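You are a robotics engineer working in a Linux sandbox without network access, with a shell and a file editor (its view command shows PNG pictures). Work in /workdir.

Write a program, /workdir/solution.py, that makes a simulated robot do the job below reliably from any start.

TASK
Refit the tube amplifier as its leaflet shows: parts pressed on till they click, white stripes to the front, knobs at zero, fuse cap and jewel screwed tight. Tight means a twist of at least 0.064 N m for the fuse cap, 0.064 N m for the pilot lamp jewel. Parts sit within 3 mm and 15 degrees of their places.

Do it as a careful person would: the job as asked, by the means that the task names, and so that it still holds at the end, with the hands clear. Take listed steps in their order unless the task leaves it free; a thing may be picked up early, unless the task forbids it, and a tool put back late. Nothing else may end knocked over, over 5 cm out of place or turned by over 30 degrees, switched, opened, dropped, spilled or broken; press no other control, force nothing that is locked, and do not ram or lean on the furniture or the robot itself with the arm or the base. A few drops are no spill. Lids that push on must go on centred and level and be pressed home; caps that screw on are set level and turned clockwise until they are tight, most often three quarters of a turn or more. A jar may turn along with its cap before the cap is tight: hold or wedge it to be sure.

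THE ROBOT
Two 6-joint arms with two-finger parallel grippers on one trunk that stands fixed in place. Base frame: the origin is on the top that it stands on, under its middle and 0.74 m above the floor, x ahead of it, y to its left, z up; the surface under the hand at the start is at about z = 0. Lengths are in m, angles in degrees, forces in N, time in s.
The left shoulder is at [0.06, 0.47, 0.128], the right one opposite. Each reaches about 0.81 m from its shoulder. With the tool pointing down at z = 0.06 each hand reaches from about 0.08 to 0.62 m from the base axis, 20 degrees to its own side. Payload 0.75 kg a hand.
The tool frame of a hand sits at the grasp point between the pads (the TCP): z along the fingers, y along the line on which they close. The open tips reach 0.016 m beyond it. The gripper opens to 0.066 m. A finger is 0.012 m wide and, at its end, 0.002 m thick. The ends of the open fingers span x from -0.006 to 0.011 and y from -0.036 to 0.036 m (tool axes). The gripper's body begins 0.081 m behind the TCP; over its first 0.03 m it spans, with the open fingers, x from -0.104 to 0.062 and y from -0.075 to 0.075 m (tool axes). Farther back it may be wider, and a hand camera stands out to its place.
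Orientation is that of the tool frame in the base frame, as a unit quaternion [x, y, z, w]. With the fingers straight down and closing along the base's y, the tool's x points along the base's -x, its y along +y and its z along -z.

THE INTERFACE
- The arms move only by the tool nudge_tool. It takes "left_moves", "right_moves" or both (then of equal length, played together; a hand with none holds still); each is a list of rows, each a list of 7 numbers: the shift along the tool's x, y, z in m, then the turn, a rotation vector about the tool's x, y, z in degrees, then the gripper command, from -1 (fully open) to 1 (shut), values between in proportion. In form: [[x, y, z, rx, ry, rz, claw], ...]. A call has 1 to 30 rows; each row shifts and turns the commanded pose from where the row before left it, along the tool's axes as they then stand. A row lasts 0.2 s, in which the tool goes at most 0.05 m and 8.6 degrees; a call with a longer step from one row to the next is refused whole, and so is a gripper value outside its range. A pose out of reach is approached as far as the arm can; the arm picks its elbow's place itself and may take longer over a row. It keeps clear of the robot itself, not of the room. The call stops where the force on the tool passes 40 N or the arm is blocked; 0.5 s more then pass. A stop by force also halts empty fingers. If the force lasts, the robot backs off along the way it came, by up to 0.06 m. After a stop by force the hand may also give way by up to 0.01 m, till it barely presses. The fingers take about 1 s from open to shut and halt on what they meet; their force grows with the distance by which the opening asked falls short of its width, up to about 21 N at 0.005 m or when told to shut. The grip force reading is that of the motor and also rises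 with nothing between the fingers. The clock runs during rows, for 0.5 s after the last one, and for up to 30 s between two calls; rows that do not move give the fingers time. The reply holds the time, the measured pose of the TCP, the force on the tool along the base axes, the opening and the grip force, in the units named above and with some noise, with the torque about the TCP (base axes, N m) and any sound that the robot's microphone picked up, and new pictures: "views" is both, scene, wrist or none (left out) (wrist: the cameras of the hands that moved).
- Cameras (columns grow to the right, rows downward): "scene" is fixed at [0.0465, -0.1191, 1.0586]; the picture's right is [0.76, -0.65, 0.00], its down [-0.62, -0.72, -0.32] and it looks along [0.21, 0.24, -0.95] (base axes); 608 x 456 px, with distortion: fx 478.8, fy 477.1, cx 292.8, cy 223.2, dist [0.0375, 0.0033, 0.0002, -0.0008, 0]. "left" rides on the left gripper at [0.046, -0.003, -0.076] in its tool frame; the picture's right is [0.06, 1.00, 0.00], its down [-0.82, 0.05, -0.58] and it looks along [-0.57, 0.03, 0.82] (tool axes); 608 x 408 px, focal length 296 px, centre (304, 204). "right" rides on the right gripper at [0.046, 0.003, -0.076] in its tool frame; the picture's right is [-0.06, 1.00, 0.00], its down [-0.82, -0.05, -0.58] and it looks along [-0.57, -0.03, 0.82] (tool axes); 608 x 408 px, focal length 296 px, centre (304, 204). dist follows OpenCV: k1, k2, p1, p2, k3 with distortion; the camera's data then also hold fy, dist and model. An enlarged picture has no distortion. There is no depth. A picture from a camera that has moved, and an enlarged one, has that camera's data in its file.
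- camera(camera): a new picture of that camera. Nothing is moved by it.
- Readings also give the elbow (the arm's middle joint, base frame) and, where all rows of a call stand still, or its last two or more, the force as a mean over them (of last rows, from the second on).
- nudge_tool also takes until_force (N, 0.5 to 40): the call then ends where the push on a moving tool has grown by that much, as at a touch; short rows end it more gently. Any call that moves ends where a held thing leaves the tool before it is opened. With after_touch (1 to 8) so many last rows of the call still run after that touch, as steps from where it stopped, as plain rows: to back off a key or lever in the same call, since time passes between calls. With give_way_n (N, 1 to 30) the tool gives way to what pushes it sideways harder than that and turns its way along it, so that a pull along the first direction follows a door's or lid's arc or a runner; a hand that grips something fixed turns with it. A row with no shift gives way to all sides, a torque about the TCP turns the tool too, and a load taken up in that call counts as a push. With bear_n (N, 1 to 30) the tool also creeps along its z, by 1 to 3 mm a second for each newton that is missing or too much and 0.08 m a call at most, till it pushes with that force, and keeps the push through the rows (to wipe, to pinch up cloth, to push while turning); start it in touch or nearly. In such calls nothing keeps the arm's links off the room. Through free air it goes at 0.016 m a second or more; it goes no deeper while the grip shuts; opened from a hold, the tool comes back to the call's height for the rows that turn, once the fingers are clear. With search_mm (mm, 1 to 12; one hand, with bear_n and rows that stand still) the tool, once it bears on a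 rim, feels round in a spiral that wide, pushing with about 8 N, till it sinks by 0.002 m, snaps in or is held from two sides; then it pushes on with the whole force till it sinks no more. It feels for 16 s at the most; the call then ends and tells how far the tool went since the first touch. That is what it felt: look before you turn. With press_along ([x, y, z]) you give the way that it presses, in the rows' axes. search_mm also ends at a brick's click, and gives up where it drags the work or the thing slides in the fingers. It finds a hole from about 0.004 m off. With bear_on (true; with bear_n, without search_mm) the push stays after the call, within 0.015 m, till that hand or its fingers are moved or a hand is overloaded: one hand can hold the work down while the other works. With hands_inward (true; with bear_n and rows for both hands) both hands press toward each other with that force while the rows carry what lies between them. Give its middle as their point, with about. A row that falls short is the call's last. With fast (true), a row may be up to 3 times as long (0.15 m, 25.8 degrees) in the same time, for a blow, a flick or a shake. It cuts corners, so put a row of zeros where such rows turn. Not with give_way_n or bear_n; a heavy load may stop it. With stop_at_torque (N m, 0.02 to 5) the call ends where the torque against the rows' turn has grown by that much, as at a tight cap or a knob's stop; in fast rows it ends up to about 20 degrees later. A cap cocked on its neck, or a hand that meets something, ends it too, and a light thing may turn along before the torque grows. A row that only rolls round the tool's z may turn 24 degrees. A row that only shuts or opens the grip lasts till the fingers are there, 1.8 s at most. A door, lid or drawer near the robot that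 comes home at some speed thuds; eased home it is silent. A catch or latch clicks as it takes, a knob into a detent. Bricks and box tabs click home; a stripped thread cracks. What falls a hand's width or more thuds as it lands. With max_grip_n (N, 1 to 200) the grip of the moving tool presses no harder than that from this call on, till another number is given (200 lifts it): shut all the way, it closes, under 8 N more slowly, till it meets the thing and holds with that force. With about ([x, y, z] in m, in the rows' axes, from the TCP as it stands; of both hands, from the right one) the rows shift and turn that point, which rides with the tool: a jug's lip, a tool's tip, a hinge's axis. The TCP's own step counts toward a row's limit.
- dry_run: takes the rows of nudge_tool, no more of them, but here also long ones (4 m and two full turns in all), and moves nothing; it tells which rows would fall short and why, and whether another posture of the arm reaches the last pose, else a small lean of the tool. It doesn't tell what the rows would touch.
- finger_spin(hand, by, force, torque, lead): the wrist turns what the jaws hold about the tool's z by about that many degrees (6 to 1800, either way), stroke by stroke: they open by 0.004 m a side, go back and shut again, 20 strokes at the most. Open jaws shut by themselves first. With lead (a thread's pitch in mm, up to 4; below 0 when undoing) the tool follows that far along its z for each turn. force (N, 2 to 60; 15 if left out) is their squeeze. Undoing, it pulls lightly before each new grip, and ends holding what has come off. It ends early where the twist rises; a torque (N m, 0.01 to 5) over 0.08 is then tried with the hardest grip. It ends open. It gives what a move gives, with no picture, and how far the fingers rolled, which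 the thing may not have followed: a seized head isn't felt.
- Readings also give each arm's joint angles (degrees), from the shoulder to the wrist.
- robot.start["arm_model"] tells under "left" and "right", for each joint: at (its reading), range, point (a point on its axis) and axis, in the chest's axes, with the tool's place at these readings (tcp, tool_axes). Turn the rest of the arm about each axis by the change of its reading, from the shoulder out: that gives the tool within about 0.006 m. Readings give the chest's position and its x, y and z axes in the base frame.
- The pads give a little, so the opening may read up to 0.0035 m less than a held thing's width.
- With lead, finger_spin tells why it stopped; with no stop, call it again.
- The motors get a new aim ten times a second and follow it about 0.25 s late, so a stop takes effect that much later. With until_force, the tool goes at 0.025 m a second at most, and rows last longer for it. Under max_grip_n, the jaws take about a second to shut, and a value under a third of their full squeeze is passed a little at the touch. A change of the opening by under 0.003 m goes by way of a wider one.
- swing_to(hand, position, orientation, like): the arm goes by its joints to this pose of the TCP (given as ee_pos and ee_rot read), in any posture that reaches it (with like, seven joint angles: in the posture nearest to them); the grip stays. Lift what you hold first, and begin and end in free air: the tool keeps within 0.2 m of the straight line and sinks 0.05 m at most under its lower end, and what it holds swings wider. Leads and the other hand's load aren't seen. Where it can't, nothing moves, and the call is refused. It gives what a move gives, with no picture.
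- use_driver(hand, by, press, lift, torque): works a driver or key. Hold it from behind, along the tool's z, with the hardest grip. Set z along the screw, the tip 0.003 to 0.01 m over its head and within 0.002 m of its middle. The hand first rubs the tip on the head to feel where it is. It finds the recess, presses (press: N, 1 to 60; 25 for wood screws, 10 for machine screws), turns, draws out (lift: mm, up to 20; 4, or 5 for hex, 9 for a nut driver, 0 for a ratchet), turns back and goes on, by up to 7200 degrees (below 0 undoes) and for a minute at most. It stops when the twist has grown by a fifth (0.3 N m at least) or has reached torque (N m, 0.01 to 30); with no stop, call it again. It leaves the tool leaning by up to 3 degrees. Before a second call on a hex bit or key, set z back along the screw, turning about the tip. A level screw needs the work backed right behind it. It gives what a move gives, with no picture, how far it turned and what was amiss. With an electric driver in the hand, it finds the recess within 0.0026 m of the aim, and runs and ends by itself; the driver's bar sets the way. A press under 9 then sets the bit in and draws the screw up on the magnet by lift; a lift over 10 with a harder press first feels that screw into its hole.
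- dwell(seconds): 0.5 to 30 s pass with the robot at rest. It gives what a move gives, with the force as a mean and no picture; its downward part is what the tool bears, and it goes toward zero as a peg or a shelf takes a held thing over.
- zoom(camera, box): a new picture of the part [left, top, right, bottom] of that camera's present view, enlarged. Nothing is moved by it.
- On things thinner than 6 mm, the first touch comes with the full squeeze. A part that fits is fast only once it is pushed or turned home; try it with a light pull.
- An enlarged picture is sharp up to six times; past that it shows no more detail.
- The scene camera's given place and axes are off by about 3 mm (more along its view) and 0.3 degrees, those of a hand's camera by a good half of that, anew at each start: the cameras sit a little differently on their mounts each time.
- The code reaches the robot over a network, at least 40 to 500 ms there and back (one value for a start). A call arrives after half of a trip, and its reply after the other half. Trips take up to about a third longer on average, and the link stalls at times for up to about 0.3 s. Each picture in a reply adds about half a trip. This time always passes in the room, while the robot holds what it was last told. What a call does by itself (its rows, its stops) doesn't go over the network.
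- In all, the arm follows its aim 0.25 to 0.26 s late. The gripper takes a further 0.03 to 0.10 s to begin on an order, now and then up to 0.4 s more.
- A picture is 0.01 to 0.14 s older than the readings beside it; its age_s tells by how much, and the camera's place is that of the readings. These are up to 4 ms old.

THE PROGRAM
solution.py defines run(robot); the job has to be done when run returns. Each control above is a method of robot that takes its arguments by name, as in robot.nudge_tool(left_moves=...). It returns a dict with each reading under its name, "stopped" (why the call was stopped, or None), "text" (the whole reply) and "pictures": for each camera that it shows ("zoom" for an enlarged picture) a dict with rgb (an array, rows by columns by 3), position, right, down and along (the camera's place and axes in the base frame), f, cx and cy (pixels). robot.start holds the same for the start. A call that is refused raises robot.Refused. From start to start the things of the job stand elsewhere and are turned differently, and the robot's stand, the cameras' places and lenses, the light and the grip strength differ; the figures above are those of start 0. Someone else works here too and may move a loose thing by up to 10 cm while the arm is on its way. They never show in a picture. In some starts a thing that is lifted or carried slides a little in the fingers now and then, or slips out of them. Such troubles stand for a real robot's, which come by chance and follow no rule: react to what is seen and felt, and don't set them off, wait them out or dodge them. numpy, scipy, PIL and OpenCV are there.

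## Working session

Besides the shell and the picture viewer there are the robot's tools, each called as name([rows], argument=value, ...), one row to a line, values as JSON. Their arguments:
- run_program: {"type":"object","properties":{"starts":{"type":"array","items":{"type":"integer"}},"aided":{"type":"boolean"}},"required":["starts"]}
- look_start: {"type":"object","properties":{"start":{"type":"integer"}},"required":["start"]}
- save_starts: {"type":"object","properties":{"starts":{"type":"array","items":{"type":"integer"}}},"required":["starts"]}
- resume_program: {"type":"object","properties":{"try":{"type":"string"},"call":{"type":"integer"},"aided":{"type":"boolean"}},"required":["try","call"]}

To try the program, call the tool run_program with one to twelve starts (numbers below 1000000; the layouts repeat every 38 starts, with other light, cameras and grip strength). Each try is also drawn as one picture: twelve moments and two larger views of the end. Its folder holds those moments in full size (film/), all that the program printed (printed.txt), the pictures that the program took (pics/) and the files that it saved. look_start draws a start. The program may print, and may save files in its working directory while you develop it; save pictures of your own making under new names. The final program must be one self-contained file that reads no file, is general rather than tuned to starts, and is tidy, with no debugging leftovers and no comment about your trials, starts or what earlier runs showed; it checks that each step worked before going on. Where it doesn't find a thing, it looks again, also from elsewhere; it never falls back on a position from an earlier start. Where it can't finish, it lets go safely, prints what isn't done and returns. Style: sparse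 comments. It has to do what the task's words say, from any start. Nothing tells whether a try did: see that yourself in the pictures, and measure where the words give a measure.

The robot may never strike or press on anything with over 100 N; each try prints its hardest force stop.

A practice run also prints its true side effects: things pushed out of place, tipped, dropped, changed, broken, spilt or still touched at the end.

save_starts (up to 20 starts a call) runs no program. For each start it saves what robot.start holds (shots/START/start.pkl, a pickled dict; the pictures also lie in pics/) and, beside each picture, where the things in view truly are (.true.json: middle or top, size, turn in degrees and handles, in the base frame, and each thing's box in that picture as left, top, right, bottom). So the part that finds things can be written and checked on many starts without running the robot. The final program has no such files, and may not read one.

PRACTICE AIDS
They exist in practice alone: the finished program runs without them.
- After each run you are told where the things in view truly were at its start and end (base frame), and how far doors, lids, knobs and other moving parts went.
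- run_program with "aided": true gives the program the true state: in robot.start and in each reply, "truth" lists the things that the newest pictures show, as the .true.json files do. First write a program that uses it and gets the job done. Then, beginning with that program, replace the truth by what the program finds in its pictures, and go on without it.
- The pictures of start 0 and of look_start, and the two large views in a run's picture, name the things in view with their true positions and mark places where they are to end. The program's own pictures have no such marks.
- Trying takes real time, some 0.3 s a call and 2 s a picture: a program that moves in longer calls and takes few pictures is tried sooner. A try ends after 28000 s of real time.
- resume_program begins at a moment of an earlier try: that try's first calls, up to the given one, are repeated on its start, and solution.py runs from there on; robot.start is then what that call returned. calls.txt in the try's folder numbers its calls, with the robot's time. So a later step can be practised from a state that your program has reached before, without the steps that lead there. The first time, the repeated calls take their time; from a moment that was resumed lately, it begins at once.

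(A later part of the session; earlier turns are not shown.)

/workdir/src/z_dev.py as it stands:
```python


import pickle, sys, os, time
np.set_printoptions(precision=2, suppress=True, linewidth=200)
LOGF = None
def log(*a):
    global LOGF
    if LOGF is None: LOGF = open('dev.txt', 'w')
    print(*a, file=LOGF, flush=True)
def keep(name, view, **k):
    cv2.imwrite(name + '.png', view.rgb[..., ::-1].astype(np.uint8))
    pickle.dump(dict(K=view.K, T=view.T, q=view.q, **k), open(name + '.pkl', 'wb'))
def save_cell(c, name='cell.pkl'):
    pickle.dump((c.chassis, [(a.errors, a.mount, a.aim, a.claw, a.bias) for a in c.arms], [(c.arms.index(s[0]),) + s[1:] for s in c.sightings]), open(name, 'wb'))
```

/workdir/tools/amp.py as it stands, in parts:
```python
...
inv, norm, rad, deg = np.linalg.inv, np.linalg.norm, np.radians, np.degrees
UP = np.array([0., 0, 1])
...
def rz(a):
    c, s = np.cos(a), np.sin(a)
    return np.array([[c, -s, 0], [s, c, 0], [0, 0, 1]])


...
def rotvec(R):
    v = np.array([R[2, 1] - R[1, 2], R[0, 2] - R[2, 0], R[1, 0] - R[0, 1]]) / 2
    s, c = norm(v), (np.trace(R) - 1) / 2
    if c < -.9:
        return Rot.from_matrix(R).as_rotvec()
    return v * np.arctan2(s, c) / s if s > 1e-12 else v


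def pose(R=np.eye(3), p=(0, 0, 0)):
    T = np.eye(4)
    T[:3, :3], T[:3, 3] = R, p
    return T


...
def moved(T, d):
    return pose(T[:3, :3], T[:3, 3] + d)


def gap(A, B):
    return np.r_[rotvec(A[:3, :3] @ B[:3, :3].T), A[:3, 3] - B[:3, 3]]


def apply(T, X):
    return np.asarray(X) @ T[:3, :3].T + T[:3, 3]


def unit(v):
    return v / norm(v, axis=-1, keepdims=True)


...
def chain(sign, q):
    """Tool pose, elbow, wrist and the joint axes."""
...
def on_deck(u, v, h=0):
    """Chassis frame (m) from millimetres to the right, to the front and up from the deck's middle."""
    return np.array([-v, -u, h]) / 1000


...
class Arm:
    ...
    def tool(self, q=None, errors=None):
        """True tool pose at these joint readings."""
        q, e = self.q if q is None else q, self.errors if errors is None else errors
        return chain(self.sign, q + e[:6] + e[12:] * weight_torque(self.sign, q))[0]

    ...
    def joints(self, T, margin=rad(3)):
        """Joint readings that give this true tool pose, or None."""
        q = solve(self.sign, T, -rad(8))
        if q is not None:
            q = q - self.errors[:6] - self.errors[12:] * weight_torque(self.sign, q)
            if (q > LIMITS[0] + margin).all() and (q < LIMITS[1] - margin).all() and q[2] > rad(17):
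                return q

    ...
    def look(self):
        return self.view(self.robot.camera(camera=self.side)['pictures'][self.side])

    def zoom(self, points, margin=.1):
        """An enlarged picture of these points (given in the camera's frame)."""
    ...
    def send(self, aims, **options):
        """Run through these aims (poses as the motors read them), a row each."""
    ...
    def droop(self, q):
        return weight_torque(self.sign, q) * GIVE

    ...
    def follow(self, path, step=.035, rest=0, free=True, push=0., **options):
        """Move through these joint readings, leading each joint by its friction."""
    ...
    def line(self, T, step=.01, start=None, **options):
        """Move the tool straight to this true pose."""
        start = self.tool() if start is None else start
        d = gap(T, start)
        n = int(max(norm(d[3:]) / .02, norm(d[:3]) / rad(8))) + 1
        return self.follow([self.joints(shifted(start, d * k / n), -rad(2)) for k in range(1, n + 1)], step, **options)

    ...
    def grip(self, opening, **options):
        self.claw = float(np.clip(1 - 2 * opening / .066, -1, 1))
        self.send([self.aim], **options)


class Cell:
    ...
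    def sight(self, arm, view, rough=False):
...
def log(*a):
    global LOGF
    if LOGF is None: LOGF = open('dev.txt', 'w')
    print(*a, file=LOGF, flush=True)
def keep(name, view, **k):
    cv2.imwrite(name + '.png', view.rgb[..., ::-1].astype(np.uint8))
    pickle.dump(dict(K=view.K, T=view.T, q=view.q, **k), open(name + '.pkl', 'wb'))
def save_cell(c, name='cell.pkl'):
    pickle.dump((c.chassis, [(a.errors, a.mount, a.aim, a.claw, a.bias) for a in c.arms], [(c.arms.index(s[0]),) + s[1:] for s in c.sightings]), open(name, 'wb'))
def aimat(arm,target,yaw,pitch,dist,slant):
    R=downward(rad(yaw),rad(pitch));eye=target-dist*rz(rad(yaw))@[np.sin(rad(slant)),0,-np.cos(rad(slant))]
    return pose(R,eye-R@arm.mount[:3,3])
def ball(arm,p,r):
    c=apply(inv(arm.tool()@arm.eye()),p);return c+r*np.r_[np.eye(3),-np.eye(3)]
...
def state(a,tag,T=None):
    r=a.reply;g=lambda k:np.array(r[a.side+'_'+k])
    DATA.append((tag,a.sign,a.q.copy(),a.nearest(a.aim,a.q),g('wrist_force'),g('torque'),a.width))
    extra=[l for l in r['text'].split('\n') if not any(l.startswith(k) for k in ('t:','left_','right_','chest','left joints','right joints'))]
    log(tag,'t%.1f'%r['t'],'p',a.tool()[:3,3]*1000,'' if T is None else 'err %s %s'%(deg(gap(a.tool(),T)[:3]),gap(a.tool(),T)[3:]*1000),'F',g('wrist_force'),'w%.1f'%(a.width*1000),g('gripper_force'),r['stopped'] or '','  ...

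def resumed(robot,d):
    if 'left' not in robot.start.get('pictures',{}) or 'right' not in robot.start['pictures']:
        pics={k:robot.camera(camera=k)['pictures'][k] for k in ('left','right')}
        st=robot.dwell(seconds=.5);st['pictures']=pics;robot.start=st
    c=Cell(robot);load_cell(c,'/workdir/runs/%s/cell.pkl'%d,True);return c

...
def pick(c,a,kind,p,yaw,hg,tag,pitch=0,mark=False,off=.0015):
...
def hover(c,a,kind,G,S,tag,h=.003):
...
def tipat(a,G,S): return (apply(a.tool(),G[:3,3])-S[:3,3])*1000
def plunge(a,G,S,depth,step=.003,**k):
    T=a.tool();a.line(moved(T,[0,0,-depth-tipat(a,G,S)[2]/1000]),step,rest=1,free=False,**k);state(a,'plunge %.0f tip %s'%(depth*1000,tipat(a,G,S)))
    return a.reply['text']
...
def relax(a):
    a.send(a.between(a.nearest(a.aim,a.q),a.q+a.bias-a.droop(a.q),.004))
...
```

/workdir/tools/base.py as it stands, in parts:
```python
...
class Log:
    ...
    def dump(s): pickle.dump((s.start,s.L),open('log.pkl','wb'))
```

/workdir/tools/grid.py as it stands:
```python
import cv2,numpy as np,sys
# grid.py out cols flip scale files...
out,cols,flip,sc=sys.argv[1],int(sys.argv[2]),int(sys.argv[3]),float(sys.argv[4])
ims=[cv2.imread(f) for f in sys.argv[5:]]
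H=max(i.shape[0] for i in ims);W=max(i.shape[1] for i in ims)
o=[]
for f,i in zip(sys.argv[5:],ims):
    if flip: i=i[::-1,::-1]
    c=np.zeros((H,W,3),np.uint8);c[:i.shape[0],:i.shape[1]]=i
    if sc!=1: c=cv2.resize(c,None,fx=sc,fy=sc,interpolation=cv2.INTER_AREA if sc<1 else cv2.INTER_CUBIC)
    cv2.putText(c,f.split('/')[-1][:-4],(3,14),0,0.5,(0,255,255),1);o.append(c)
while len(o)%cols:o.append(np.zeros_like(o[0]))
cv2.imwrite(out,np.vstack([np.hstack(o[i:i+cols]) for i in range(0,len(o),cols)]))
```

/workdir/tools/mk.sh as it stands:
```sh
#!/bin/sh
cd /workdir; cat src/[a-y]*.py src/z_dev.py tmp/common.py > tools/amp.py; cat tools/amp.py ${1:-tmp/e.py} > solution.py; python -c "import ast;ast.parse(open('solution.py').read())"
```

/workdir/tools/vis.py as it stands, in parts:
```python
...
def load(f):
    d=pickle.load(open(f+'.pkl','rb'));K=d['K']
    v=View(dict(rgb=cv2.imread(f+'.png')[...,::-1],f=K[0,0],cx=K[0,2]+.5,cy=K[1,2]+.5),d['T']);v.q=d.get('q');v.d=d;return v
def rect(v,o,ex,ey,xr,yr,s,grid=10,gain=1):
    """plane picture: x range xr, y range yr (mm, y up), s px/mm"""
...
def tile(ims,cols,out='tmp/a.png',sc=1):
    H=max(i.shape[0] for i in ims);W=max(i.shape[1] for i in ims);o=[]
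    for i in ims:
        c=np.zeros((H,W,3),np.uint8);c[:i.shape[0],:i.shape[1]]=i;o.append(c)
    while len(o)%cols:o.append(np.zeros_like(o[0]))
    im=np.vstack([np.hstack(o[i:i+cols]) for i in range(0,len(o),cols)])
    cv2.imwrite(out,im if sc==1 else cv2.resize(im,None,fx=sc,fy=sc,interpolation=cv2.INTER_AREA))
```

```bash
cd /workdir && for d in runs/019*; do echo == $d; grep -v -E '^(up|down|settled|lift|hover|left_|right_|chest|t:|left j|right j)' $d/dev.txt | sed -E 's/ t[0-9.]+ p \[[^]]*\]//' | cut -c1-230; tail -3 $d/printed.txt; done
```

```text
== runs/019_start91
plunge 0 tip [-0.3   1.18  1.02]  F [-1.3  0.3  6.8] w0.0 23.7  
push 5 tip [-0.34  2.34  0.74]  F [-1.   0.4 12.2] w0.0 23.7  
push 10 tip [-0.57  2.48  0.75]  F [-2.1 -2.1 12.8] w0.0 23.3  
push 15 tip [-0.7   2.59  0.76]  F [-0.1 -0.5 16.5] w0.0 23.1  
push 20 tip [-1.38  2.49  0.76]  F [-2.1 -0.8 17.1] w0.0 23.5  
push 25 tip [-1.55  2.63  0.61]  F [-0.9  0.7 20.9] w0.0 23.7  
cap fit [ 320.72 -168.93    0.08] 0.4219731030574117
cap fit [ 320.82 -169.03    0.52] 0.4035658444035214
grip err [-0.21  0.23  0.06] [-1.51 -1.81 -2.46] F [-0.9 -0.4  0.5] w21.4 30.1  
cap_lift inhand [-4.63 -0.38 17.44] d [ 0.   -3.    0.   -4.2  -0.49 -3.04] 0.30651958591734746
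pnp shift [ 0.19 -0.51  0.08]
cap_hover inhand [-4.15 -0.75 17.93] d [ 0.   -0.21  0.    0.48 -0.37  0.49] 0.32045750425068203
align 9 [-0.32 -0.27  4.47]
plunge 5 tip [ 0.37  1.8  -2.95]  F [ 0.2  0.9 11.2] w21.4 30.1  
roll 50 did 49.1 lag -0.61 tq [0.05, 0.0, 0.06] tip [ 0.1  -2.69 -3.03]  F [-0.1 -0.5  5.5] w21.4 30.1  
roll -50 did -50.0 lag 0.10 tq [0.01, 0.0, -0.01] tip [ 1.5   1.57 -2.97]  F [-0.4  0.2 -0.4] w33.4 0.0  
regrip  F [0.7 0.7 0.8] w23.3 7.5  
roll 50 did 49.4 lag -0.15 tq [-0.07, 0.05, 0.01] tip [ 2.98 -2.88 -2.91]  F [1.5 1.9 2.3] w22.6 8.4  
roll -50 did -49.2 lag 0.62 tq [0.05, -0.04, -0.03] tip [ 2.88  0.86 -2.87]  F [ 0.1  0.3 -0.5] w32.4 0.1  
regrip  F [-0.5 -1.  -0.6] w22.3 8.7  
roll 50 did 49.6 lag -0.26 tq [0.11, -0.02, 0.02] tip [ 1.16 -3.11 -2.49]  F [-0.2 -1.   0.6] w22.3 8.8  
roll -50 did -49.2 lag 0.52 tq [0.05, -0.02, 0.01] tip [ 1.88  0.61 -2.22]  F [-0.1 -1.1 -0.8] w33.4 0.1  
regrip  F [ 0.3 -0.5  3.5] w24.0 7.9  
roll 50 did 49.4 lag -0.44 tq [-0.03, -0.03, 0.02] tip [ 2.69 -3.02 -1.  ]  F [-1.1 -1.6  0.4] w21.8 8.6  
roll -50 did -49.8 lag 0.28 tq [0.03, -0.01, -0.01] tip [ 2.54  1.54 -1.13]  F [-0.8  0.8  0.3] w32.9 0.2  
regrip  F [0.2 0.5 0.5] w23.3 8.3  
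roll 50 did 49.4 lag -0.40 tq [0.0, -0.02, 0.06] tip [ 2.18 -2.5  -0.93]  F [-0.1 -2.   1.3] w22.3 8.5  
roll -50 did -49.4 lag 0.35 tq [0.03, 0.04, -0.04] tip [ 2.51  0.91 -0.88]  F [-0.2 -0.7 -0.6] w33.4 0.1  
regrip  F [-1.1  0.2  0.2] w23.0 8.0  
roll 50 did 49.8 lag -0.13 tq [0.05, 0.01, -0.01] tip [ 2.74 -2.88 -0.87]  F [-2.7 -2.1  0.9] w22.3 8.9  
roll -50 did -49.6 lag 0.19 tq [0.01, 0.01, 0.02] tip [ 2.8   1.03 -0.79]  F [0.1 0.1 0.4] w33.4 0.1  
regrip  F [-0.5 -0.4  1. ] w23.0 8.1  
roll 50 did 49.6 lag -0.37 tq [-0.1, -0.05, 0.06] tip [ 3.09 -2.95 -0.68]  F [-0.6 -0.5  1.8] w22.1 7.8  
roll -50 did -49.4 lag 0.30 tq [-0.02, 0.02, -0.04] tip [ 3.41  1.86 -0.8 ]  F [0.6 1.1 0.1] w33.1 0.1  
regrip  F [0.7 1.  1.3] w23.3 7.7  
roll 50 did 49.5 lag -0.40 tq [0.02, -0.01, 0.01] tip [ 4.15 -2.73 -1.04]  F [-0.9 -1.1  2. ] w23.3 8.0  
roll -50 did -49.5 lag 0.18 tq [-0.03, -0.03, 0.02] tip [ 3.42  1.21 -1.15]  F [ 1.4  1.2 -0.4] w33.1 0.0  
regrip  F [-1.1 -0.2  0.4] w21.8 8.2  
roll 50 did 49.4 lag -0.51 tq [0.0, -0.04, 0.01] tip [ 3.68 -3.19 -1.16]  F [ 0.9 -1.2  2.6] w21.8 8.2  
roll -50 did -49.6 lag 0.10 tq [0.02, -0.01, -0.01] tip [ 2.83  0.82 -0.98]  F [ 0.4 -0.2  0.3] w32.9 0.1  
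regrip  F [ 0.   0.3 -0.6] w23.5 7.9  
roll 50 did 49.5 lag -0.62 tq [-0.09, 0.0, 0.01] tip [ 2.93 -2.9  -0.94]  F [ 0.2 -0.3  2.1] w23.5 8.6  
roll -50 did -49.6 lag 0.07 tq [0.03, 0.02, 0.0] tip [ 2.24  1.5  -1.09]  F [-1.  -0.6 -0.4] w33.4 0.1  
regrip  F [-0.6 -0.8  0.2] w22.8 8.9  
roll 50 did 49.4 lag -0.62 tq [-0.08, 0.02, 0.03] tip [ 2.31 -2.53 -1.17]  F [-0.6 -0.3  2.8] w22.1 8.3  
roll -50 did -49.9 lag -0.17 tq [0.0, -0.02, 0.03] tip [ 2.56  0.83 -1.09]  F [ 0.6 -0.7 -0.2] w33.1 0.0  
regrip  F [-0.4 -0.6  0.6] w23.8 8.3  
roll 50 did 49.7 lag -0.32 tq [-0.04, -0.04, 0.03] tip [ 2.82 -3.02 -0.78]  F [-0.1 -1.8  1.3] w22.3 7.9  
roll -50 did -49.7 lag -0.05 tq [0.04, -0.01, -0.02] tip [ 3.13  0.69 -0.74]  F [ 0.  -0.3  0. ] w33.4 0.1  
regrip  F [-0.1 -0.1 -1.3] w22.6 8.7  
grip 4 tq [-0.01, -0.01, 0.0]  F [-0.7 -0.9  0.2] w22.8 3.5  
roll 1 did 1.4 lag -0.39 tq [-0.01, -0.02, 0.0] tip [ 2.94  0.88 -0.8 ]  F [-0.1 -1.2  0.2] w22.8 3.3  
roll 1 did 1.5 lag -0.37 tq [-0.02, 0.04, 0.0] tip [ 2.97  0.79 -0.79]  F [-0.2 -0.2  0.5] w22.8 3.3  
roll 1 did 1.5 lag -0.43 tq [0.01, 0.01, 0.03] tip [ 2.94  0.83 -0.74]  F [ 0.  -0.2 -0.3] w22.8 2.7  
roll 1 did 1.4 lag -0.51 tq [-0.01, -0.02, 0.02] tip [ 2.96  0.74 -0.74]  F [ 0.1 -1.1 -0.1] w22.8 3.3  
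roll -6 did -5.3 lag 0.12 tq [0.03, -0.01, 0.0] tip [ 2.71  1.16 -0.73]  F [-0.2  0.1 -0.3] w22.8 3.7  
grip 7 tq [0.01, -0.01, -0.02]  F [-0.8 -1.3 -0.5] w22.8 5.9  
roll 1 did 1.2 lag -0.42 tq [0.05, -0.01, 0.01] tip [ 2.68  1.23 -0.68]  F [ 0.5 -1.   0.2] w22.8 5.8  
roll 1 did 1.3 lag -0.60 tq [-0.05, -0.01, 0.05] tip [ 2.64  1.1  -0.72]  F [0.8 0.6 1. ] w22.8 5.9  
roll 1 did 1.5 lag -0.59 tq [-0.05, -0.02, 0.04] tip [ 2.65  0.93 -0.75]  F [-0.3  0.   0.5] w22.8 6.0  
roll 1 did 1.4 lag -0.68 tq [0.0, 0.0, 0.01] tip [ 2.68  0.92 -0.7 ]  F [ 0.  -0.6  0.2] w22.8 6.7  
roll -6 did -5.5 lag -0.16 tq [-0.03, 0.02, 0.0] tip [ 2.56  1.33 -0.76]  F [-0.3 -0.1  1.8] w22.8 6.2  
grip 10 tq [-0.01, -0.01, 0.03]  F [1.4 0.1 0.6] w22.8 8.0  
roll 1 did 1.0 lag -0.69 tq [-0.02, 0.01, 0.0] tip [ 2.59  1.19 -0.94]  F [0.4 0.9 0.9] w22.8 8.4  
roll 1 did 1.9 lag -0.24 tq [0.01, 0.0, 0.03] tip [ 2.64  1.13 -0.93]  F [ 0.6 -0.4  0. ] w22.8 7.9  
roll 1 did 1.4 lag -0.40 tq [-0.02, 0.01, -0.01] tip [ 2.68  1.11 -0.89]  F [-0.4 -0.1  1. ] w22.8 9.0  
roll 1 did 1.5 lag -0.33 tq [-0.03, -0.02, 0.0] tip [ 2.73  0.99 -0.88]  F [-0.3 -1.   0.6] w22.8 8.6  
roll -6 did -5.5 lag 0.09 tq [0.03, -0.01, 0.0] tip [ 2.85  1.32 -0.86]  F [ 0.  -1.2  0. ] w22.8 9.0  
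grip 14 tq [0.0, -0.01, -0.01]  F [ 0.8 -0.5  1.3] w22.6 14.2  
roll 1 did 1.1 lag -0.60 tq [-0.03, 0.05, 0.02] tip [ 2.78  1.41 -0.77]  F [ 0.2 -0.3  0.1] w22.6 14.1  
roll 1 did 1.5 lag -0.59 tq [-0.03, 0.02, 0.0] tip [ 2.8   1.23 -0.81]  F [0.5 0.7 0.3] w22.6 14.3  
roll 1 did 1.7 lag -0.42 tq [-0.07, 0.02, -0.03] tip [ 2.74  1.15 -0.77]  F [1.7 1.4 2.5] w22.6 14.4  
roll 1 did 1.4 lag -0.52 tq [-0.01, 0.01, 0.01] tip [ 2.82  1.1  -0.73]  F [-0.1  0.2  0.5] w22.6 14.9  
roll -6 did -5.5 lag -0.04 tq [0.04, -0.01, -0.03] tip [ 2.68  1.4  -0.79]  F [-0.2 -1.2 -0.8] w22.6 14.3  
grip 20 tq [0.03, 0.02, 0.0]  F [ 0.3  0.  -0.2] w22.1 17.7  
roll 1 did 1.2 lag -0.48 tq [-0.04, 0.0, 0.02] tip [ 2.63  1.45 -0.86]  F [0.  0.2 1.4] w22.1 17.8  
roll 1 did 1.3 lag -0.68 tq [-0.05, 0.03, -0.02] tip [ 2.65  1.37 -0.85]  F [-0.1  0.4  1.3] w22.1 17.4  
roll 1 did 1.6 lag -0.62 tq [-0.03, 0.01, -0.01] tip [ 2.7   1.3  -0.81]  F [0.1 0.1 1.6] w22.1 17.7  
roll 1 did 1.5 lag -0.67 tq [0.0, 0.0, -0.03] tip [ 2.68  1.14 -0.85]  F [0.7 0.5 0.9] w22.1 17.4  
roll -6 did -5.5 lag -0.11 tq [0.01, 0.01, 0.04] tip [ 2.45  1.54 -0.86]  F [ 0.4 -0.8  1.4] w22.1 17.3  
grip 40 tq [0.0, 0.02, 0.03]  F [0.1 0.5 0. ] w21.6 30.4  
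roll 1 did 1.3 lag -0.30 tq [0.01, -0.03, 0.02] tip [ 2.56  1.38 -0.94]  F [ 0.1 -0.7  0.4] w21.6 29.8  
roll 1 did 1.5 lag -0.34 tq [-0.04, -0.01, 0.0] tip [ 2.54  1.31 -0.93]  F [ 0.3 -0.3  0.3] w21.6 29.9  
roll 1 did 1.4 lag -0.44 tq [0.01, 0.0, 0.01] tip [ 2.55  1.21 -0.97]  F [-1.  -0.7 -0.6] w21.6 30.1  
roll 1 did 1.4 lag -0.60 tq [0.0, -0.03, 0.02] tip [ 2.59  1.18 -0.92]  F [-0.4 -1.   0.4] w21.6 29.9  
roll -6 did -5.4 lag 0.05 tq [0.04, 0.02, 0.0] tip [ 2.43  1.54 -0.94]  F [-0.7 -0.4  1.4] w21.6 30.0  
```

```bash
cd /workdir/runs && python ../tools/grid.py /workdir/tmp/g.png 4 0 0.7 019_start91/{fuse_pressed,cap_look1,cap_lift,cap_hover,set,stroke0,stroke3,out}.png
```

```text
(no output)
```

View /workdir/tmp/g.png

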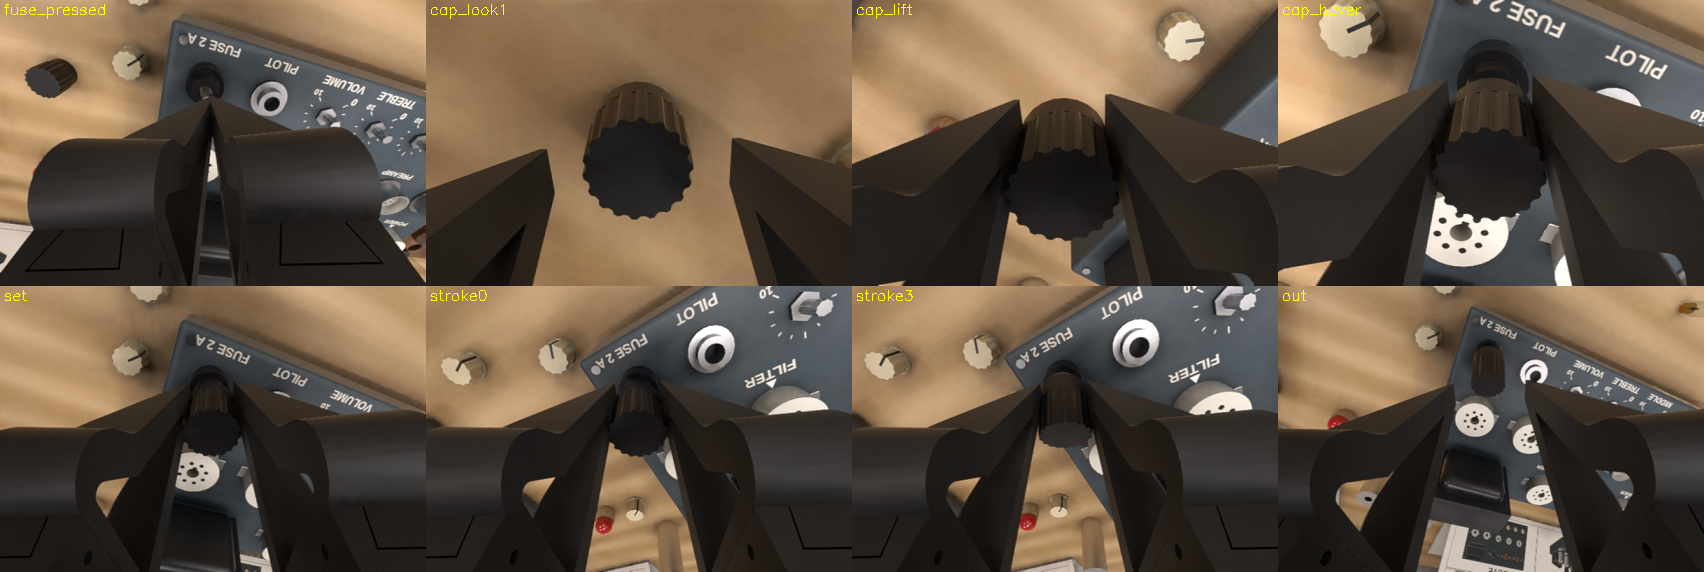

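```bash
cd /workdir && cat > tmp/e.py <<'EOF'
def run(robot):
    n=int(os.getcwd().split('start')[-1])
    c=resumed(robot,'018_start%d'%n);L,R=c.arms;a=R;C0=pickle.load(open('/workdir/runs/008_start15/cell.pkl','rb'))[0];D=c.chassis@inv(C0)
    kind,p,place=('cap',[.3211,-.1695,.001],(124,66,21.6)) if n==91 else ('jewel',[.4287,-.188,.001],(82.55,66,11.1))
    G=pick(c,a,kind,apply(D,p),40,.024 if n==91 else .021,kind,off=.0015)
    S=c.chassis@pose(p=on_deck(*place));T=S@inv(G);S=S@pose(rz(rad(35)-np.arctan2(-T[1,0],-T[0,0])))
    G,S=hover(c,a,kind,G,S,kind);plunge(a,G,S,.004);keep('set',a.look())
    def roll(by,step,say=True,**k):
        q0=a.q[5];A=a.aim;m=int(abs(by)/step+.99);a.send([A@pose(rz(rad(by*i/m))) for i in range(1,m+1)]+[A@pose(rz(rad(by)))]*(0 if k else 2),**k);
        lag=deg(gap(A@pose(rz(rad(by))),a.reading)[2])
        if say: state(a,'roll %d did %.1f lag %.2f tq %s tip %s'%(by,deg(a.q[5]-q0),lag,a.reply['right_torque'][2],tipat(a,G,S)))
    def regrip(back,f):
        a.grip(.033);roll(-back,8,False);a.grip(0,max_grip_n=f)
    for k in range(9):
        A=a.aim;roll(70,8,stop_at_torque=.08);keep('stroke%d'%k,a.look())
        if a.reply['stopped']:
            log('aim vs before',gap(a.aim,A)*1000);break
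        if k==0: relax(a)
        regrip(70,10)
    else: return
    for f in(4,7,10,14,20,40):
        a.grip(.033)
        a.grip(0,max_grip_n=f);state(a,'grip %d tq %s'%(f,a.reply['right_torque'][2]))
        for _ in range(2): roll(3,1.5)
        keep('f%d'%f,a.look());a.grip(.033);roll(-6,6,False)
    a.grip(.035,max_grip_n=200);a.line(moved(a.tool(),[0,0,.06]));keep('out',a.look())
EOF
tools/mk.sh; cat > tools/dev.sh <<'EOF'
#!/bin/sh
for d in /workdir/runs/$1*; do echo == $d; grep -v -E '^(up|down|settled|lift|hover|left_|right_|chest|t:|left j|right j)' $d/dev.txt | sed -E 's/ t[0-9.]+ p \[[^]]*\]//' | cut -c1-200; tail -3 $d/printed.txt; done
EOF
chmod +x tools/dev.sh
```

```text
(no output)
```

resume_program(try="runs/018_start91", call=133)

```text
start 91: the program ran to its end; ended at 375 s after 80 calls; force stops 0; side effects: none; picture: runs/020_start91/film.png
truly, at the start (base frame, m): power tube middle [0.457, 0.383, 0.057], turned -70.0 degrees; power tube middle [0.403, 0.277, 0.057], turned -125.0 degrees; rectifier tube middle [0.457, 0.277, 0.052], turned -40.0 degrees; filter capacitor middle [0.2, 0.337, 0.038], turned -40.0 degrees; filter capacitor middle [0.137, 0.345, 0.038], turned -157.0 degrees; preamp tube middle [0.403, 0.33, 0.042], turned -90.0 degrees; tube shield middle [0.489, -0.135, 0.032], turned -67.0 degrees; preamp tube middle [0.349, 0.383, 0.042], turned -50.0 degrees; tube shield middle [0.485, 0.179, 0.032], turned -162.0 degrees; preamp tube middle [0.349, 0.277, 0.042], turned -10.0 degrees; tube shield middle [0.518, -0.063, 0.032], turned -58.0 degrees; amplifier knob middle [0.137, -0.058, 0.01], turned -145.0 degrees; amplifier knob middle [0.239, -0.114, 0.01], turned -75.0 degrees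; amplifier knob middle [0.29, -0.117, 0.01], turned -92.0 degrees; amplifier knob middle [0.211, -0.186, 0.01], turned -119.0 degrees; amplifier knob middle [0.425, -0.15, 0.01], turned -94.0 degrees
truly, at the end (base frame, m): power tube middle [0.457, 0.383, 0.057], turned -70.0 degrees; power tube middle [0.403, 0.277, 0.057], turned -125.0 degrees; rectifier tube middle [0.457, 0.277, 0.052], turned -40.0 degrees; filter capacitor middle [0.2, 0.337, 0.038], turned -40.0 degrees; filter capacitor middle [0.137, 0.345, 0.038], turned -157.0 degrees; preamp tube middle [0.403, 0.33, 0.042], turned -90.0 degrees; tube shield middle [0.489, -0.135, 0.032], turned -67.0 degrees; preamp tube middle [0.349, 0.383, 0.042], turned -50.0 degrees; tube shield middle [0.485, 0.179, 0.032], turned -162.0 degrees; preamp tube middle [0.349, 0.277, 0.042], turned -10.0 degrees; tube shield middle [0.518, -0.063, 0.032], turned -58.0 degrees; amplifier knob middle [0.137, -0.058, 0.01], turned -145.0 degrees; amplifier knob middle [0.239, -0.114, 0.01], turned -75.0 degrees; amplifier knob middle [0.29, -0.117, 0.01], turned -92.0 degrees; amplifier knob middle [0.211, -0.186, 0.01], turned -119.0 degrees; amplifier knob middle [0.425, -0.15, 0.01], turned -94.0 degrees
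```

```bash
cd /workdir && tools/dev.sh 020
```

```text
== /workdir/runs/020_start91
cap fit [ 321.08 -168.82    0.18] 0.3940297087426873
cap fit [ 321.1  -168.96   -0.1 ] 0.4185244601478593
grip err [-0.17  0.2   0.09] [-0.27 -0.34 -2.01] F [-0.6 -0.9  0.2] w22.8 30.0  
cap_lift inhand [ 1.37 -0.49 20.6 ] d [-0.   -2.16 -0.   -0.26 -0.36 -2.17] 0.35524631675508356
pnp shift [ 0.27 -0.45 -0.01]
cap_hover inhand [ 1.6  -0.69 20.82] d [ 0.    0.05 -0.    0.23 -0.2   0.22] 0.32657792332141306
align 0 [-0.1   0.05  2.01]
plunge 4 tip [ 0.3   0.18 -2.63]  F [-0.2  0.9  7. ] w22.8 29.8  
roll 70 did 69.5 lag -0.36 tq 0.0 tip [ 2.26 -0.02 -2.45]  F [-1.4 -2.9  4. ] w22.6 30.2  
roll 70 did 69.4 lag -0.81 tq 0.07 tip [-0.75 -3.17 -1.68]  F [-3.8 -6.9  6.2] w22.1 8.8  
roll 70 did 56.3 lag -13.50 tq -0.02 tip [ 2.78 -3.81 -1.44]  F [-0.8  0.9  0.2] w22.1 7.8 stopped in row 8 (right hand): the torque grew by the amount asked; the commanded pose is now the measured on
aim vs before [ -48.52  -29.45 -984.61   -2.03   -5.84  -10.06]
grip 4 tq -0.02  F [ 0.2 -1.6  0.1] w22.3 3.5  
roll 3 did 2.4 lag -0.85 tq 0.04 tip [ 2.52 -4.16 -1.35]  F [-0.7 -1.9  0.4] w22.3 3.7  
roll 3 did 2.9 lag -0.86 tq 0.07 tip [ 3.01 -4.53 -1.34]  F [-2.7 -2.6  2.9] w22.6 4.0  
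grip 7 tq 0.04  F [-1.6 -0.8 -0.3] w22.1 8.3  
roll 3 did 2.6 lag -0.77 tq 0.01 tip [ 3.05 -4.57 -1.27]  F [-1.2 -1.8 -0.1] w22.1 7.4  
roll 3 did 2.6 lag -1.17 tq 0.06 tip [ 2.92 -4.74 -1.3 ]  F [-0.7 -3.2  3.8] w22.1 8.4  
grip 10 tq -0.01  F [-1.8 -3.1  0.1] w22.1 8.6  
roll 3 did 2.4 lag -0.99 tq 0.06 tip [ 3.27 -4.76 -1.36]  F [-2.1 -3.4  3.6] w22.1 8.0  
roll 3 did 2.9 lag -1.16 tq 0.05 tip [ 3.38 -5.15 -1.53]  F [ 0.2 -2.3  3.7] w22.1 9.1  
grip 14 tq 0.03  F [-1.1 -1.1  0.7] w21.8 14.7  
roll 3 did 2.4 lag -0.91 tq 0.06 tip [ 3.05 -4.7  -1.34]  F [ 0.1 -1.2  3.8] w21.8 14.7  
roll 3 did 2.8 lag -1.16 tq 0.04 tip [ 3.1  -4.94 -1.49]  F [-0.2 -1.5  4.2] w21.8 14.4  
grip 20 tq -0.03  F [-0.8 -1.3 -0.1] w22.3 17.4  
roll 3 did 2.2 lag -0.99 tq 0.06 tip [ 3.11 -4.59 -1.18]  F [-0.3 -3.6  0.6] w22.1 17.1  
roll 3 did 3.3 lag -0.72 tq 0.05 tip [ 3.34 -5.32 -1.09]  F [-1.9 -2.5 -0.3] w21.8 16.2  
grip 40 tq -0.03  F [-0.5 -1.2  0. ] w22.1 30.1  
roll 3 did 2.3 lag -0.89 tq 0.07 tip [ 3.27 -4.81 -1.09]  F [-0.4 -2.1 -0.3] w21.8 30.0  
roll 3 did 2.7 lag -1.17 tq 0.04 tip [ 3.5  -5.25 -1.  ]  F [-1.4 -3.9  4.3] w21.6 29.8  
```

```bash
cd /workdir/runs && python ../tools/grid.py /workdir/tmp/g.png 3 0 0.9 020_start91/{cap_hover,set,stroke0,stroke1,stroke2,out}.png
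```

```text
(no output)
```

View /workdir/tmp/g.png

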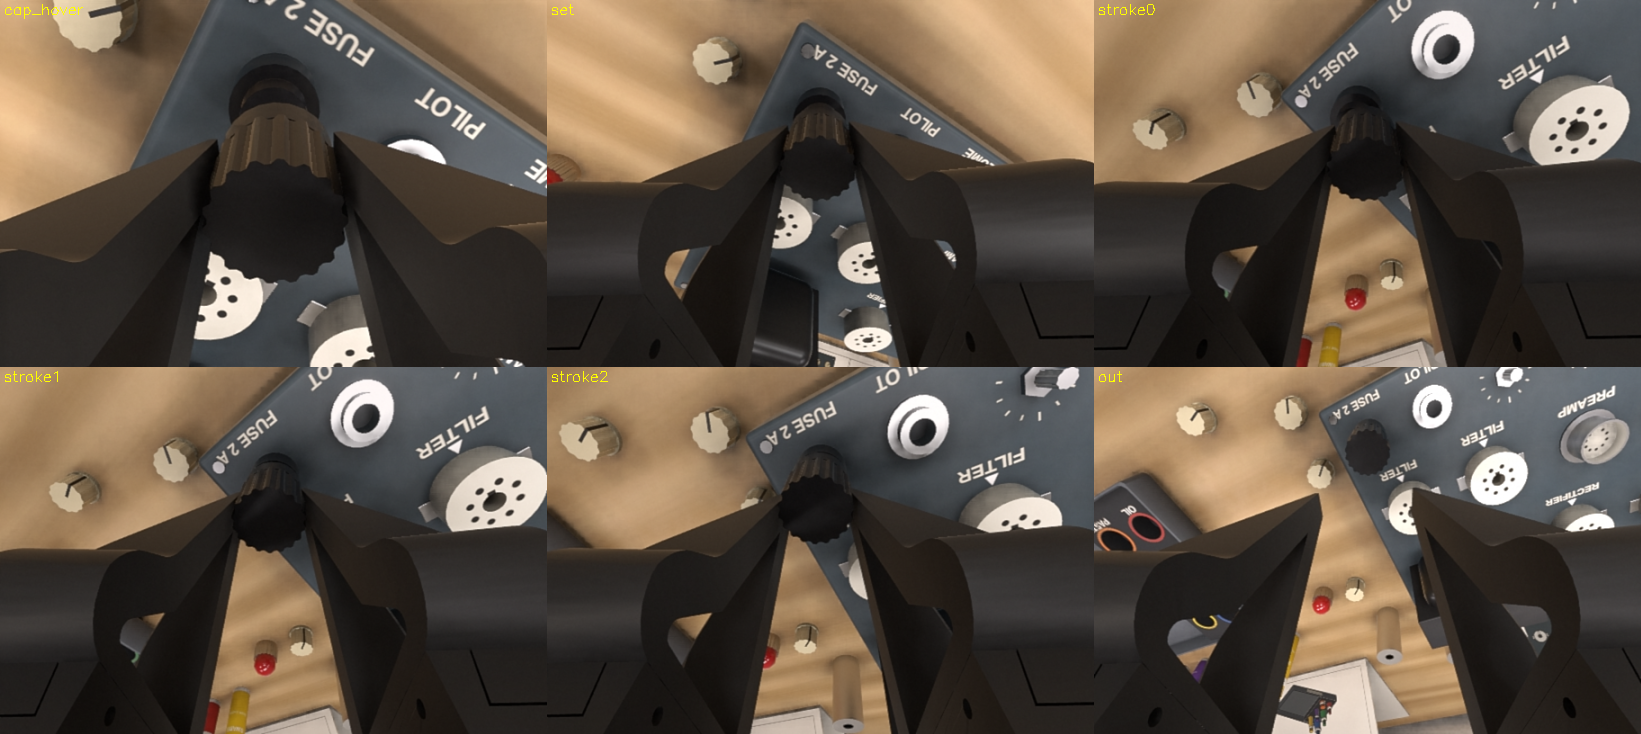

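```bash
cd /workdir && cat > tmp/e.py <<'EOF'
def run(robot):
    n=int(os.getcwd().split('start')[-1])
    c=resumed(robot,'018_start%d'%n);L,R=c.arms;a=R;C0=pickle.load(open('/workdir/runs/008_start15/cell.pkl','rb'))[0];D=c.chassis@inv(C0)
    L.aim=chain(L.sign,L.q-L.droop(L.q))[0];L.claw=-1
    kind,p,place=('cap',[.3211,-.1695,.001],(124,66,21.6))
    X=apply(c.chassis,on_deck(112,66,20));T=aimat(L,X,-58,45,.2,72);log(T[:3,3]);L.follow([L.joints(moved(T,[0,0,.1]))]);L.grip(.066);L.line(T,.02,rest=3)
    def side(tag):
        v=L.look();Tc=c.sight(L,v);z=L.zoom(ball(L,apply(c.chassis,on_deck(124,66,24)),.025));z.T=inv(c.chassis)@z.T if Tc is None else Tc@inv(v.T)@z.T;keep(tag,z);log(tag,Tc is not None)
    side('side0')
    G=pick(c,a,kind,apply(D,p),40,.024,kind,off=.0015)
    S=c.chassis@pose(p=on_deck(*place));T=S@inv(G);S=S@pose(rz(rad(35)-np.arctan2(-T[1,0],-T[0,0])))
    G,S=hover(c,a,kind,G,S,kind);side('side1');plunge(a,G,S,.004);keep('set',a.look());side('side2');save_cell(c);pickle.dump((G,S),open('gs.pkl','wb'))
    a.line(moved(a.tool(),[0,0,-.001]),.003,rest=2,free=False,push=12);state(a,'push tip %s'%tipat(a,G,S));side('side3')
    a.line(moved(a.tool(),[0,0,-.001]),.003,rest=2,free=False,push=22);state(a,'push tip %s'%tipat(a,G,S));side('side4')
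    relax(a);a.grip(.034);side('side5')
EOF
tools/mk.sh
```

```text
(no output)
```

resume_program(try="runs/018_start91", call=133)

```text
start 91: the program ran to its end; ended at 316 s after 46 calls; force stops 0; side effects: none; picture: runs/021_start91/film.png
truly, at the start (base frame, m): power tube middle [0.457, 0.383, 0.057], turned -70.0 degrees; power tube middle [0.403, 0.277, 0.057], turned -125.0 degrees; rectifier tube middle [0.457, 0.277, 0.052], turned -40.0 degrees; filter capacitor middle [0.2, 0.337, 0.038], turned -40.0 degrees; filter capacitor middle [0.137, 0.345, 0.038], turned -157.0 degrees; preamp tube middle [0.403, 0.33, 0.042], turned -90.0 degrees; tube shield middle [0.489, -0.135, 0.032], turned -67.0 degrees; preamp tube middle [0.349, 0.383, 0.042], turned -50.0 degrees; tube shield middle [0.485, 0.179, 0.032], turned -162.0 degrees; preamp tube middle [0.349, 0.277, 0.042], turned -10.0 degrees; tube shield middle [0.518, -0.063, 0.032], turned -58.0 degrees; amplifier knob middle [0.137, -0.058, 0.01], turned -145.0 degrees; amplifier knob middle [0.239, -0.114, 0.01], turned -75.0 degrees; amplifier knob middle [0.29, -0.117, 0.01], turned -92.0 degrees; amplifier knob middle [0.211, -0.186, 0.01], turned -119.0 degrees; amplifier knob middle [0.425, -0.15, 0.01], turned -94.0 degrees
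truly, at the end (base frame, m): power tube middle [0.457, 0.383, 0.057], turned -70.0 degrees; power tube middle [0.403, 0.277, 0.057], turned -125.0 degrees; rectifier tube middle [0.457, 0.277, 0.052], turned -40.0 degrees; filter capacitor middle [0.2, 0.337, 0.038], turned -40.0 degrees; preamp tube middle [0.403, 0.33, 0.042], turned -90.0 degrees; tube shield middle [0.489, -0.135, 0.032], turned -67.0 degrees; preamp tube middle [0.349, 0.383, 0.042], turned -50.0 degrees; tube shield middle [0.485, 0.179, 0.032], turned -162.0 degrees; preamp tube middle [0.349, 0.277, 0.042], turned -10.0 degrees; tube shield middle [0.518, -0.063, 0.032], turned -58.0 degrees; amplifier knob middle [0.137, -0.058, 0.01], turned -145.0 degrees; amplifier knob middle [0.239, -0.114, 0.01], turned -75.0 degrees; amplifier knob middle [0.29, -0.117, 0.01], turned -92.0 degrees; amplifier knob middle [0.211, -0.186, 0.01], turned -119.0 degrees; amplifier knob middle [0.425, -0.15, 0.01], turned -94.0 degrees; fuse cap middle [0.273, -0.06, 0.085], turned -107.0 degrees
```

```bash
cd /workdir && tools/dev.sh 021; cd runs;  python ../tools/grid.py /workdir/tmp/g.png 3 1 0.9 021_start91/side?.png
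```

```text
== /workdir/runs/021_start91
[0.23 0.05 0.12]
side0 True
cap fit [ 320.57 -168.88    0.04] 0.396072914659077
cap fit [ 320.7  -169.17    0.5 ] 0.3857184070879799
grip err [-0.11  0.25 -0.21] [-0.56 -0.75 -0.99] F [-1.   0.6  4.6] w22.8 29.6  
cap_lift inhand [ 0.28 -0.37 22.17] d [-0.   -1.94  0.   -0.59 -1.16 -1.39] 0.3673274731991761
pnp shift [ 0.32 -0.29  0.09]
cap_hover inhand [ 0.57 -0.24 23.05] d [-0.    0.21 -0.    0.29  0.13  0.87] 0.3199042269826148
align 5 [ 0.08 -0.08  4.98]
side1 True
plunge 4 tip [-0.59 -0.2  -3.74]  F [-0.5 -0.8  4.4] w22.6 30.3  
side2 True
push tip [-1.87 -0.4  -6.82]  F [ 0.6  1.3 11.4] w22.1 29.9  
side3 True
push tip [-1.74 -0.5  -7.21]  F [ 0.3  0.3 19.4] w21.8 30.0  
side4 True
side5 True
```

View /workdir/tmp/g.png

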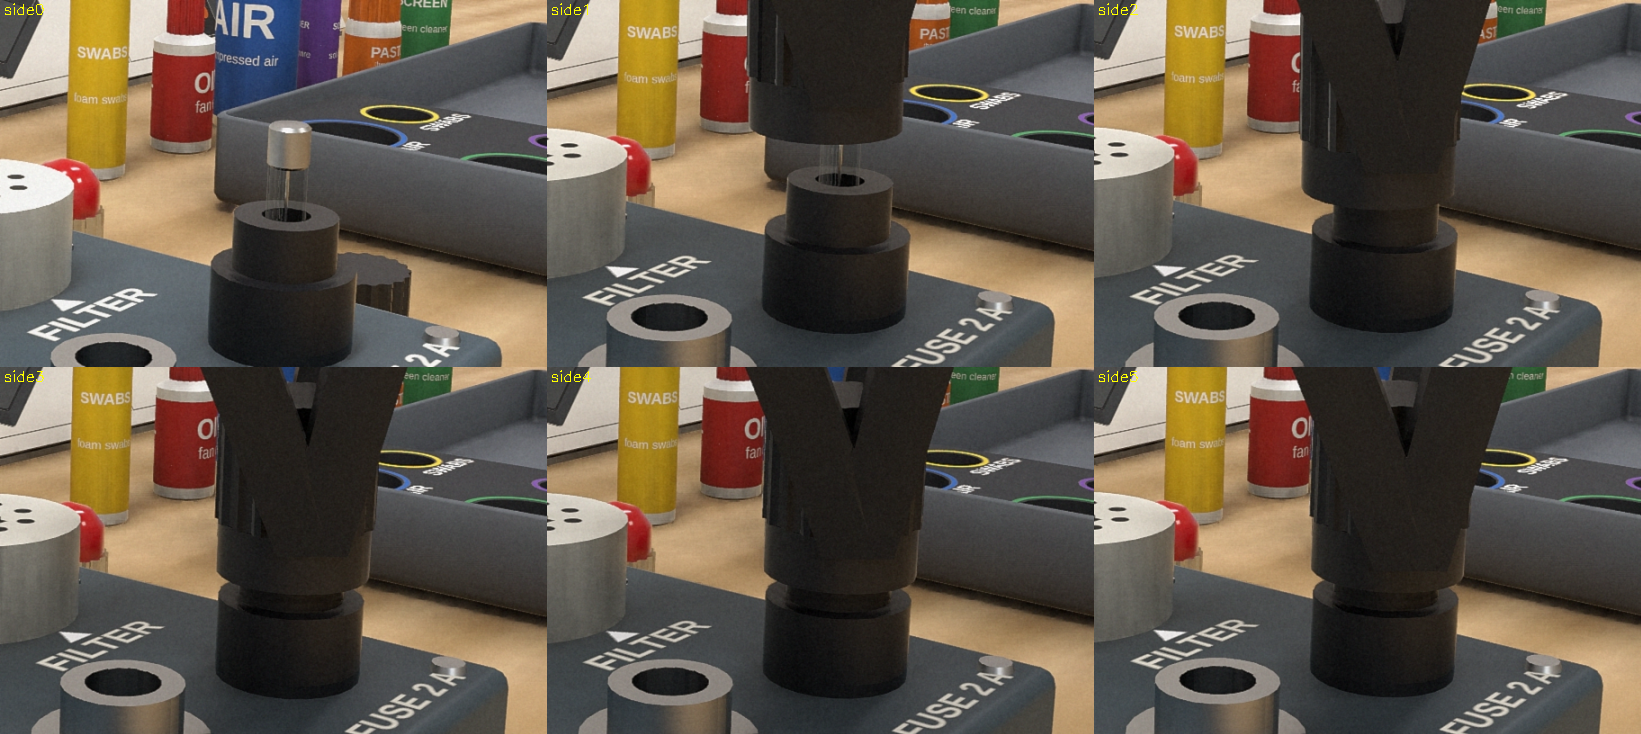

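```bash
cd /workdir && cat > tmp/m.py <<'EOF'
import sys; sys.path.insert(0,'/workdir/tools')
from vis import *
ims=[]
for f,uv in(('side0',(124.6,66)),('side2',(124.6,66)),('side5',(124.6,66))):
    v=load('runs/021_start91/'+f);o=on_deck(*uv);d=unit(np.r_[(o-v.T[:3,3])[:2],0]);ex=np.cross(d,UP);print(d,ex,v.T[:3,3])
    ims.append(rect(v,o,ex,UP,(-20,20),(-6,42),13,5,.6))
tile(ims,3)
EOF
python tmp/m.py; tail -3 runs/021_start91/calls.txt
cat > tmp/e.py <<'EOF'
def run(robot):
    c=resumed(robot,'021_start91');L,R=c.arms;a=R;G,S=pickle.load(open('/workdir/runs/021_start91/gs.pkl','rb'))
    a.aim=chain(a.sign,a.q+a.bias-a.droop(a.q))[0]
    def side(tag):
        z=L.zoom(ball(L,apply(c.chassis,on_deck(124,66,24)),.025));keep(tag,z)
    def roll(by,step,say=True,**k):
        q0=a.q[5];A=a.aim;m=int(abs(by)/step+.99);a.send([A@pose(rz(rad(by*i/m))) for i in range(1,m+1)]+[A@pose(rz(rad(by)))]*(0 if k else 2),**k);
        lag=deg(gap(A@pose(rz(rad(by))),a.reading)[2])
        if say: state(a,'roll %d did %.1f lag %.2f tq %s tip %s'%(by,deg(a.q[5]-q0),lag,a.reply['right_torque'][2],tipat(a,G,S)))
    def regrip(back,f):
        a.grip(.033);roll(-back,8,False);a.grip(0,max_grip_n=f)
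    a.grip(0,max_grip_n=10)
    for k in range(9):
        A=a.aim;roll(60,8,stop_at_torque=.08);side('stroke%d'%k)
        if a.reply['stopped']:
            log('aim vs before',gap(a.aim,A)*1000);a.aim=chain(a.sign,a.q+a.bias-a.droop(a.q))[0];a.robot.nudge_tool(right_moves=[[*(inv(a.reading)@a.aim)[:3,3],*deg(rotvec((inv(a.reading)@a.aim)[:3,:3])),0]]);break
        regrip(60,10)
    else: return
    for f in(4,7,10,14,20,40):
        a.grip(.033)
        a.grip(0,max_grip_n=f);state(a,'grip %d tq %s'%(f,a.reply['right_torque'][2]))
        for _ in range(3): roll(2,1)
        side('f%d'%f);a.grip(.033);roll(-6,6,False)
    a.grip(.035,max_grip_n=200);a.line(moved(a.tool(),[0,0,.06]));side('out')
EOF
tools/mk.sh
```

```text
[ 0.5  -0.86  0.  ] [-0.86 -0.5   0.  ] [-0.17  0.05  0.08]
[ 0.5  -0.87  0.  ] [-0.87 -0.5   0.  ] [-0.17  0.05  0.08]
[ 0.5  -0.87  0.  ] [-0.87 -0.5   0.  ] [-0.17  0.05  0.08]
177 314.2 s nudge_tool
178 314.6 s camera
179 315.2 s zoom
```

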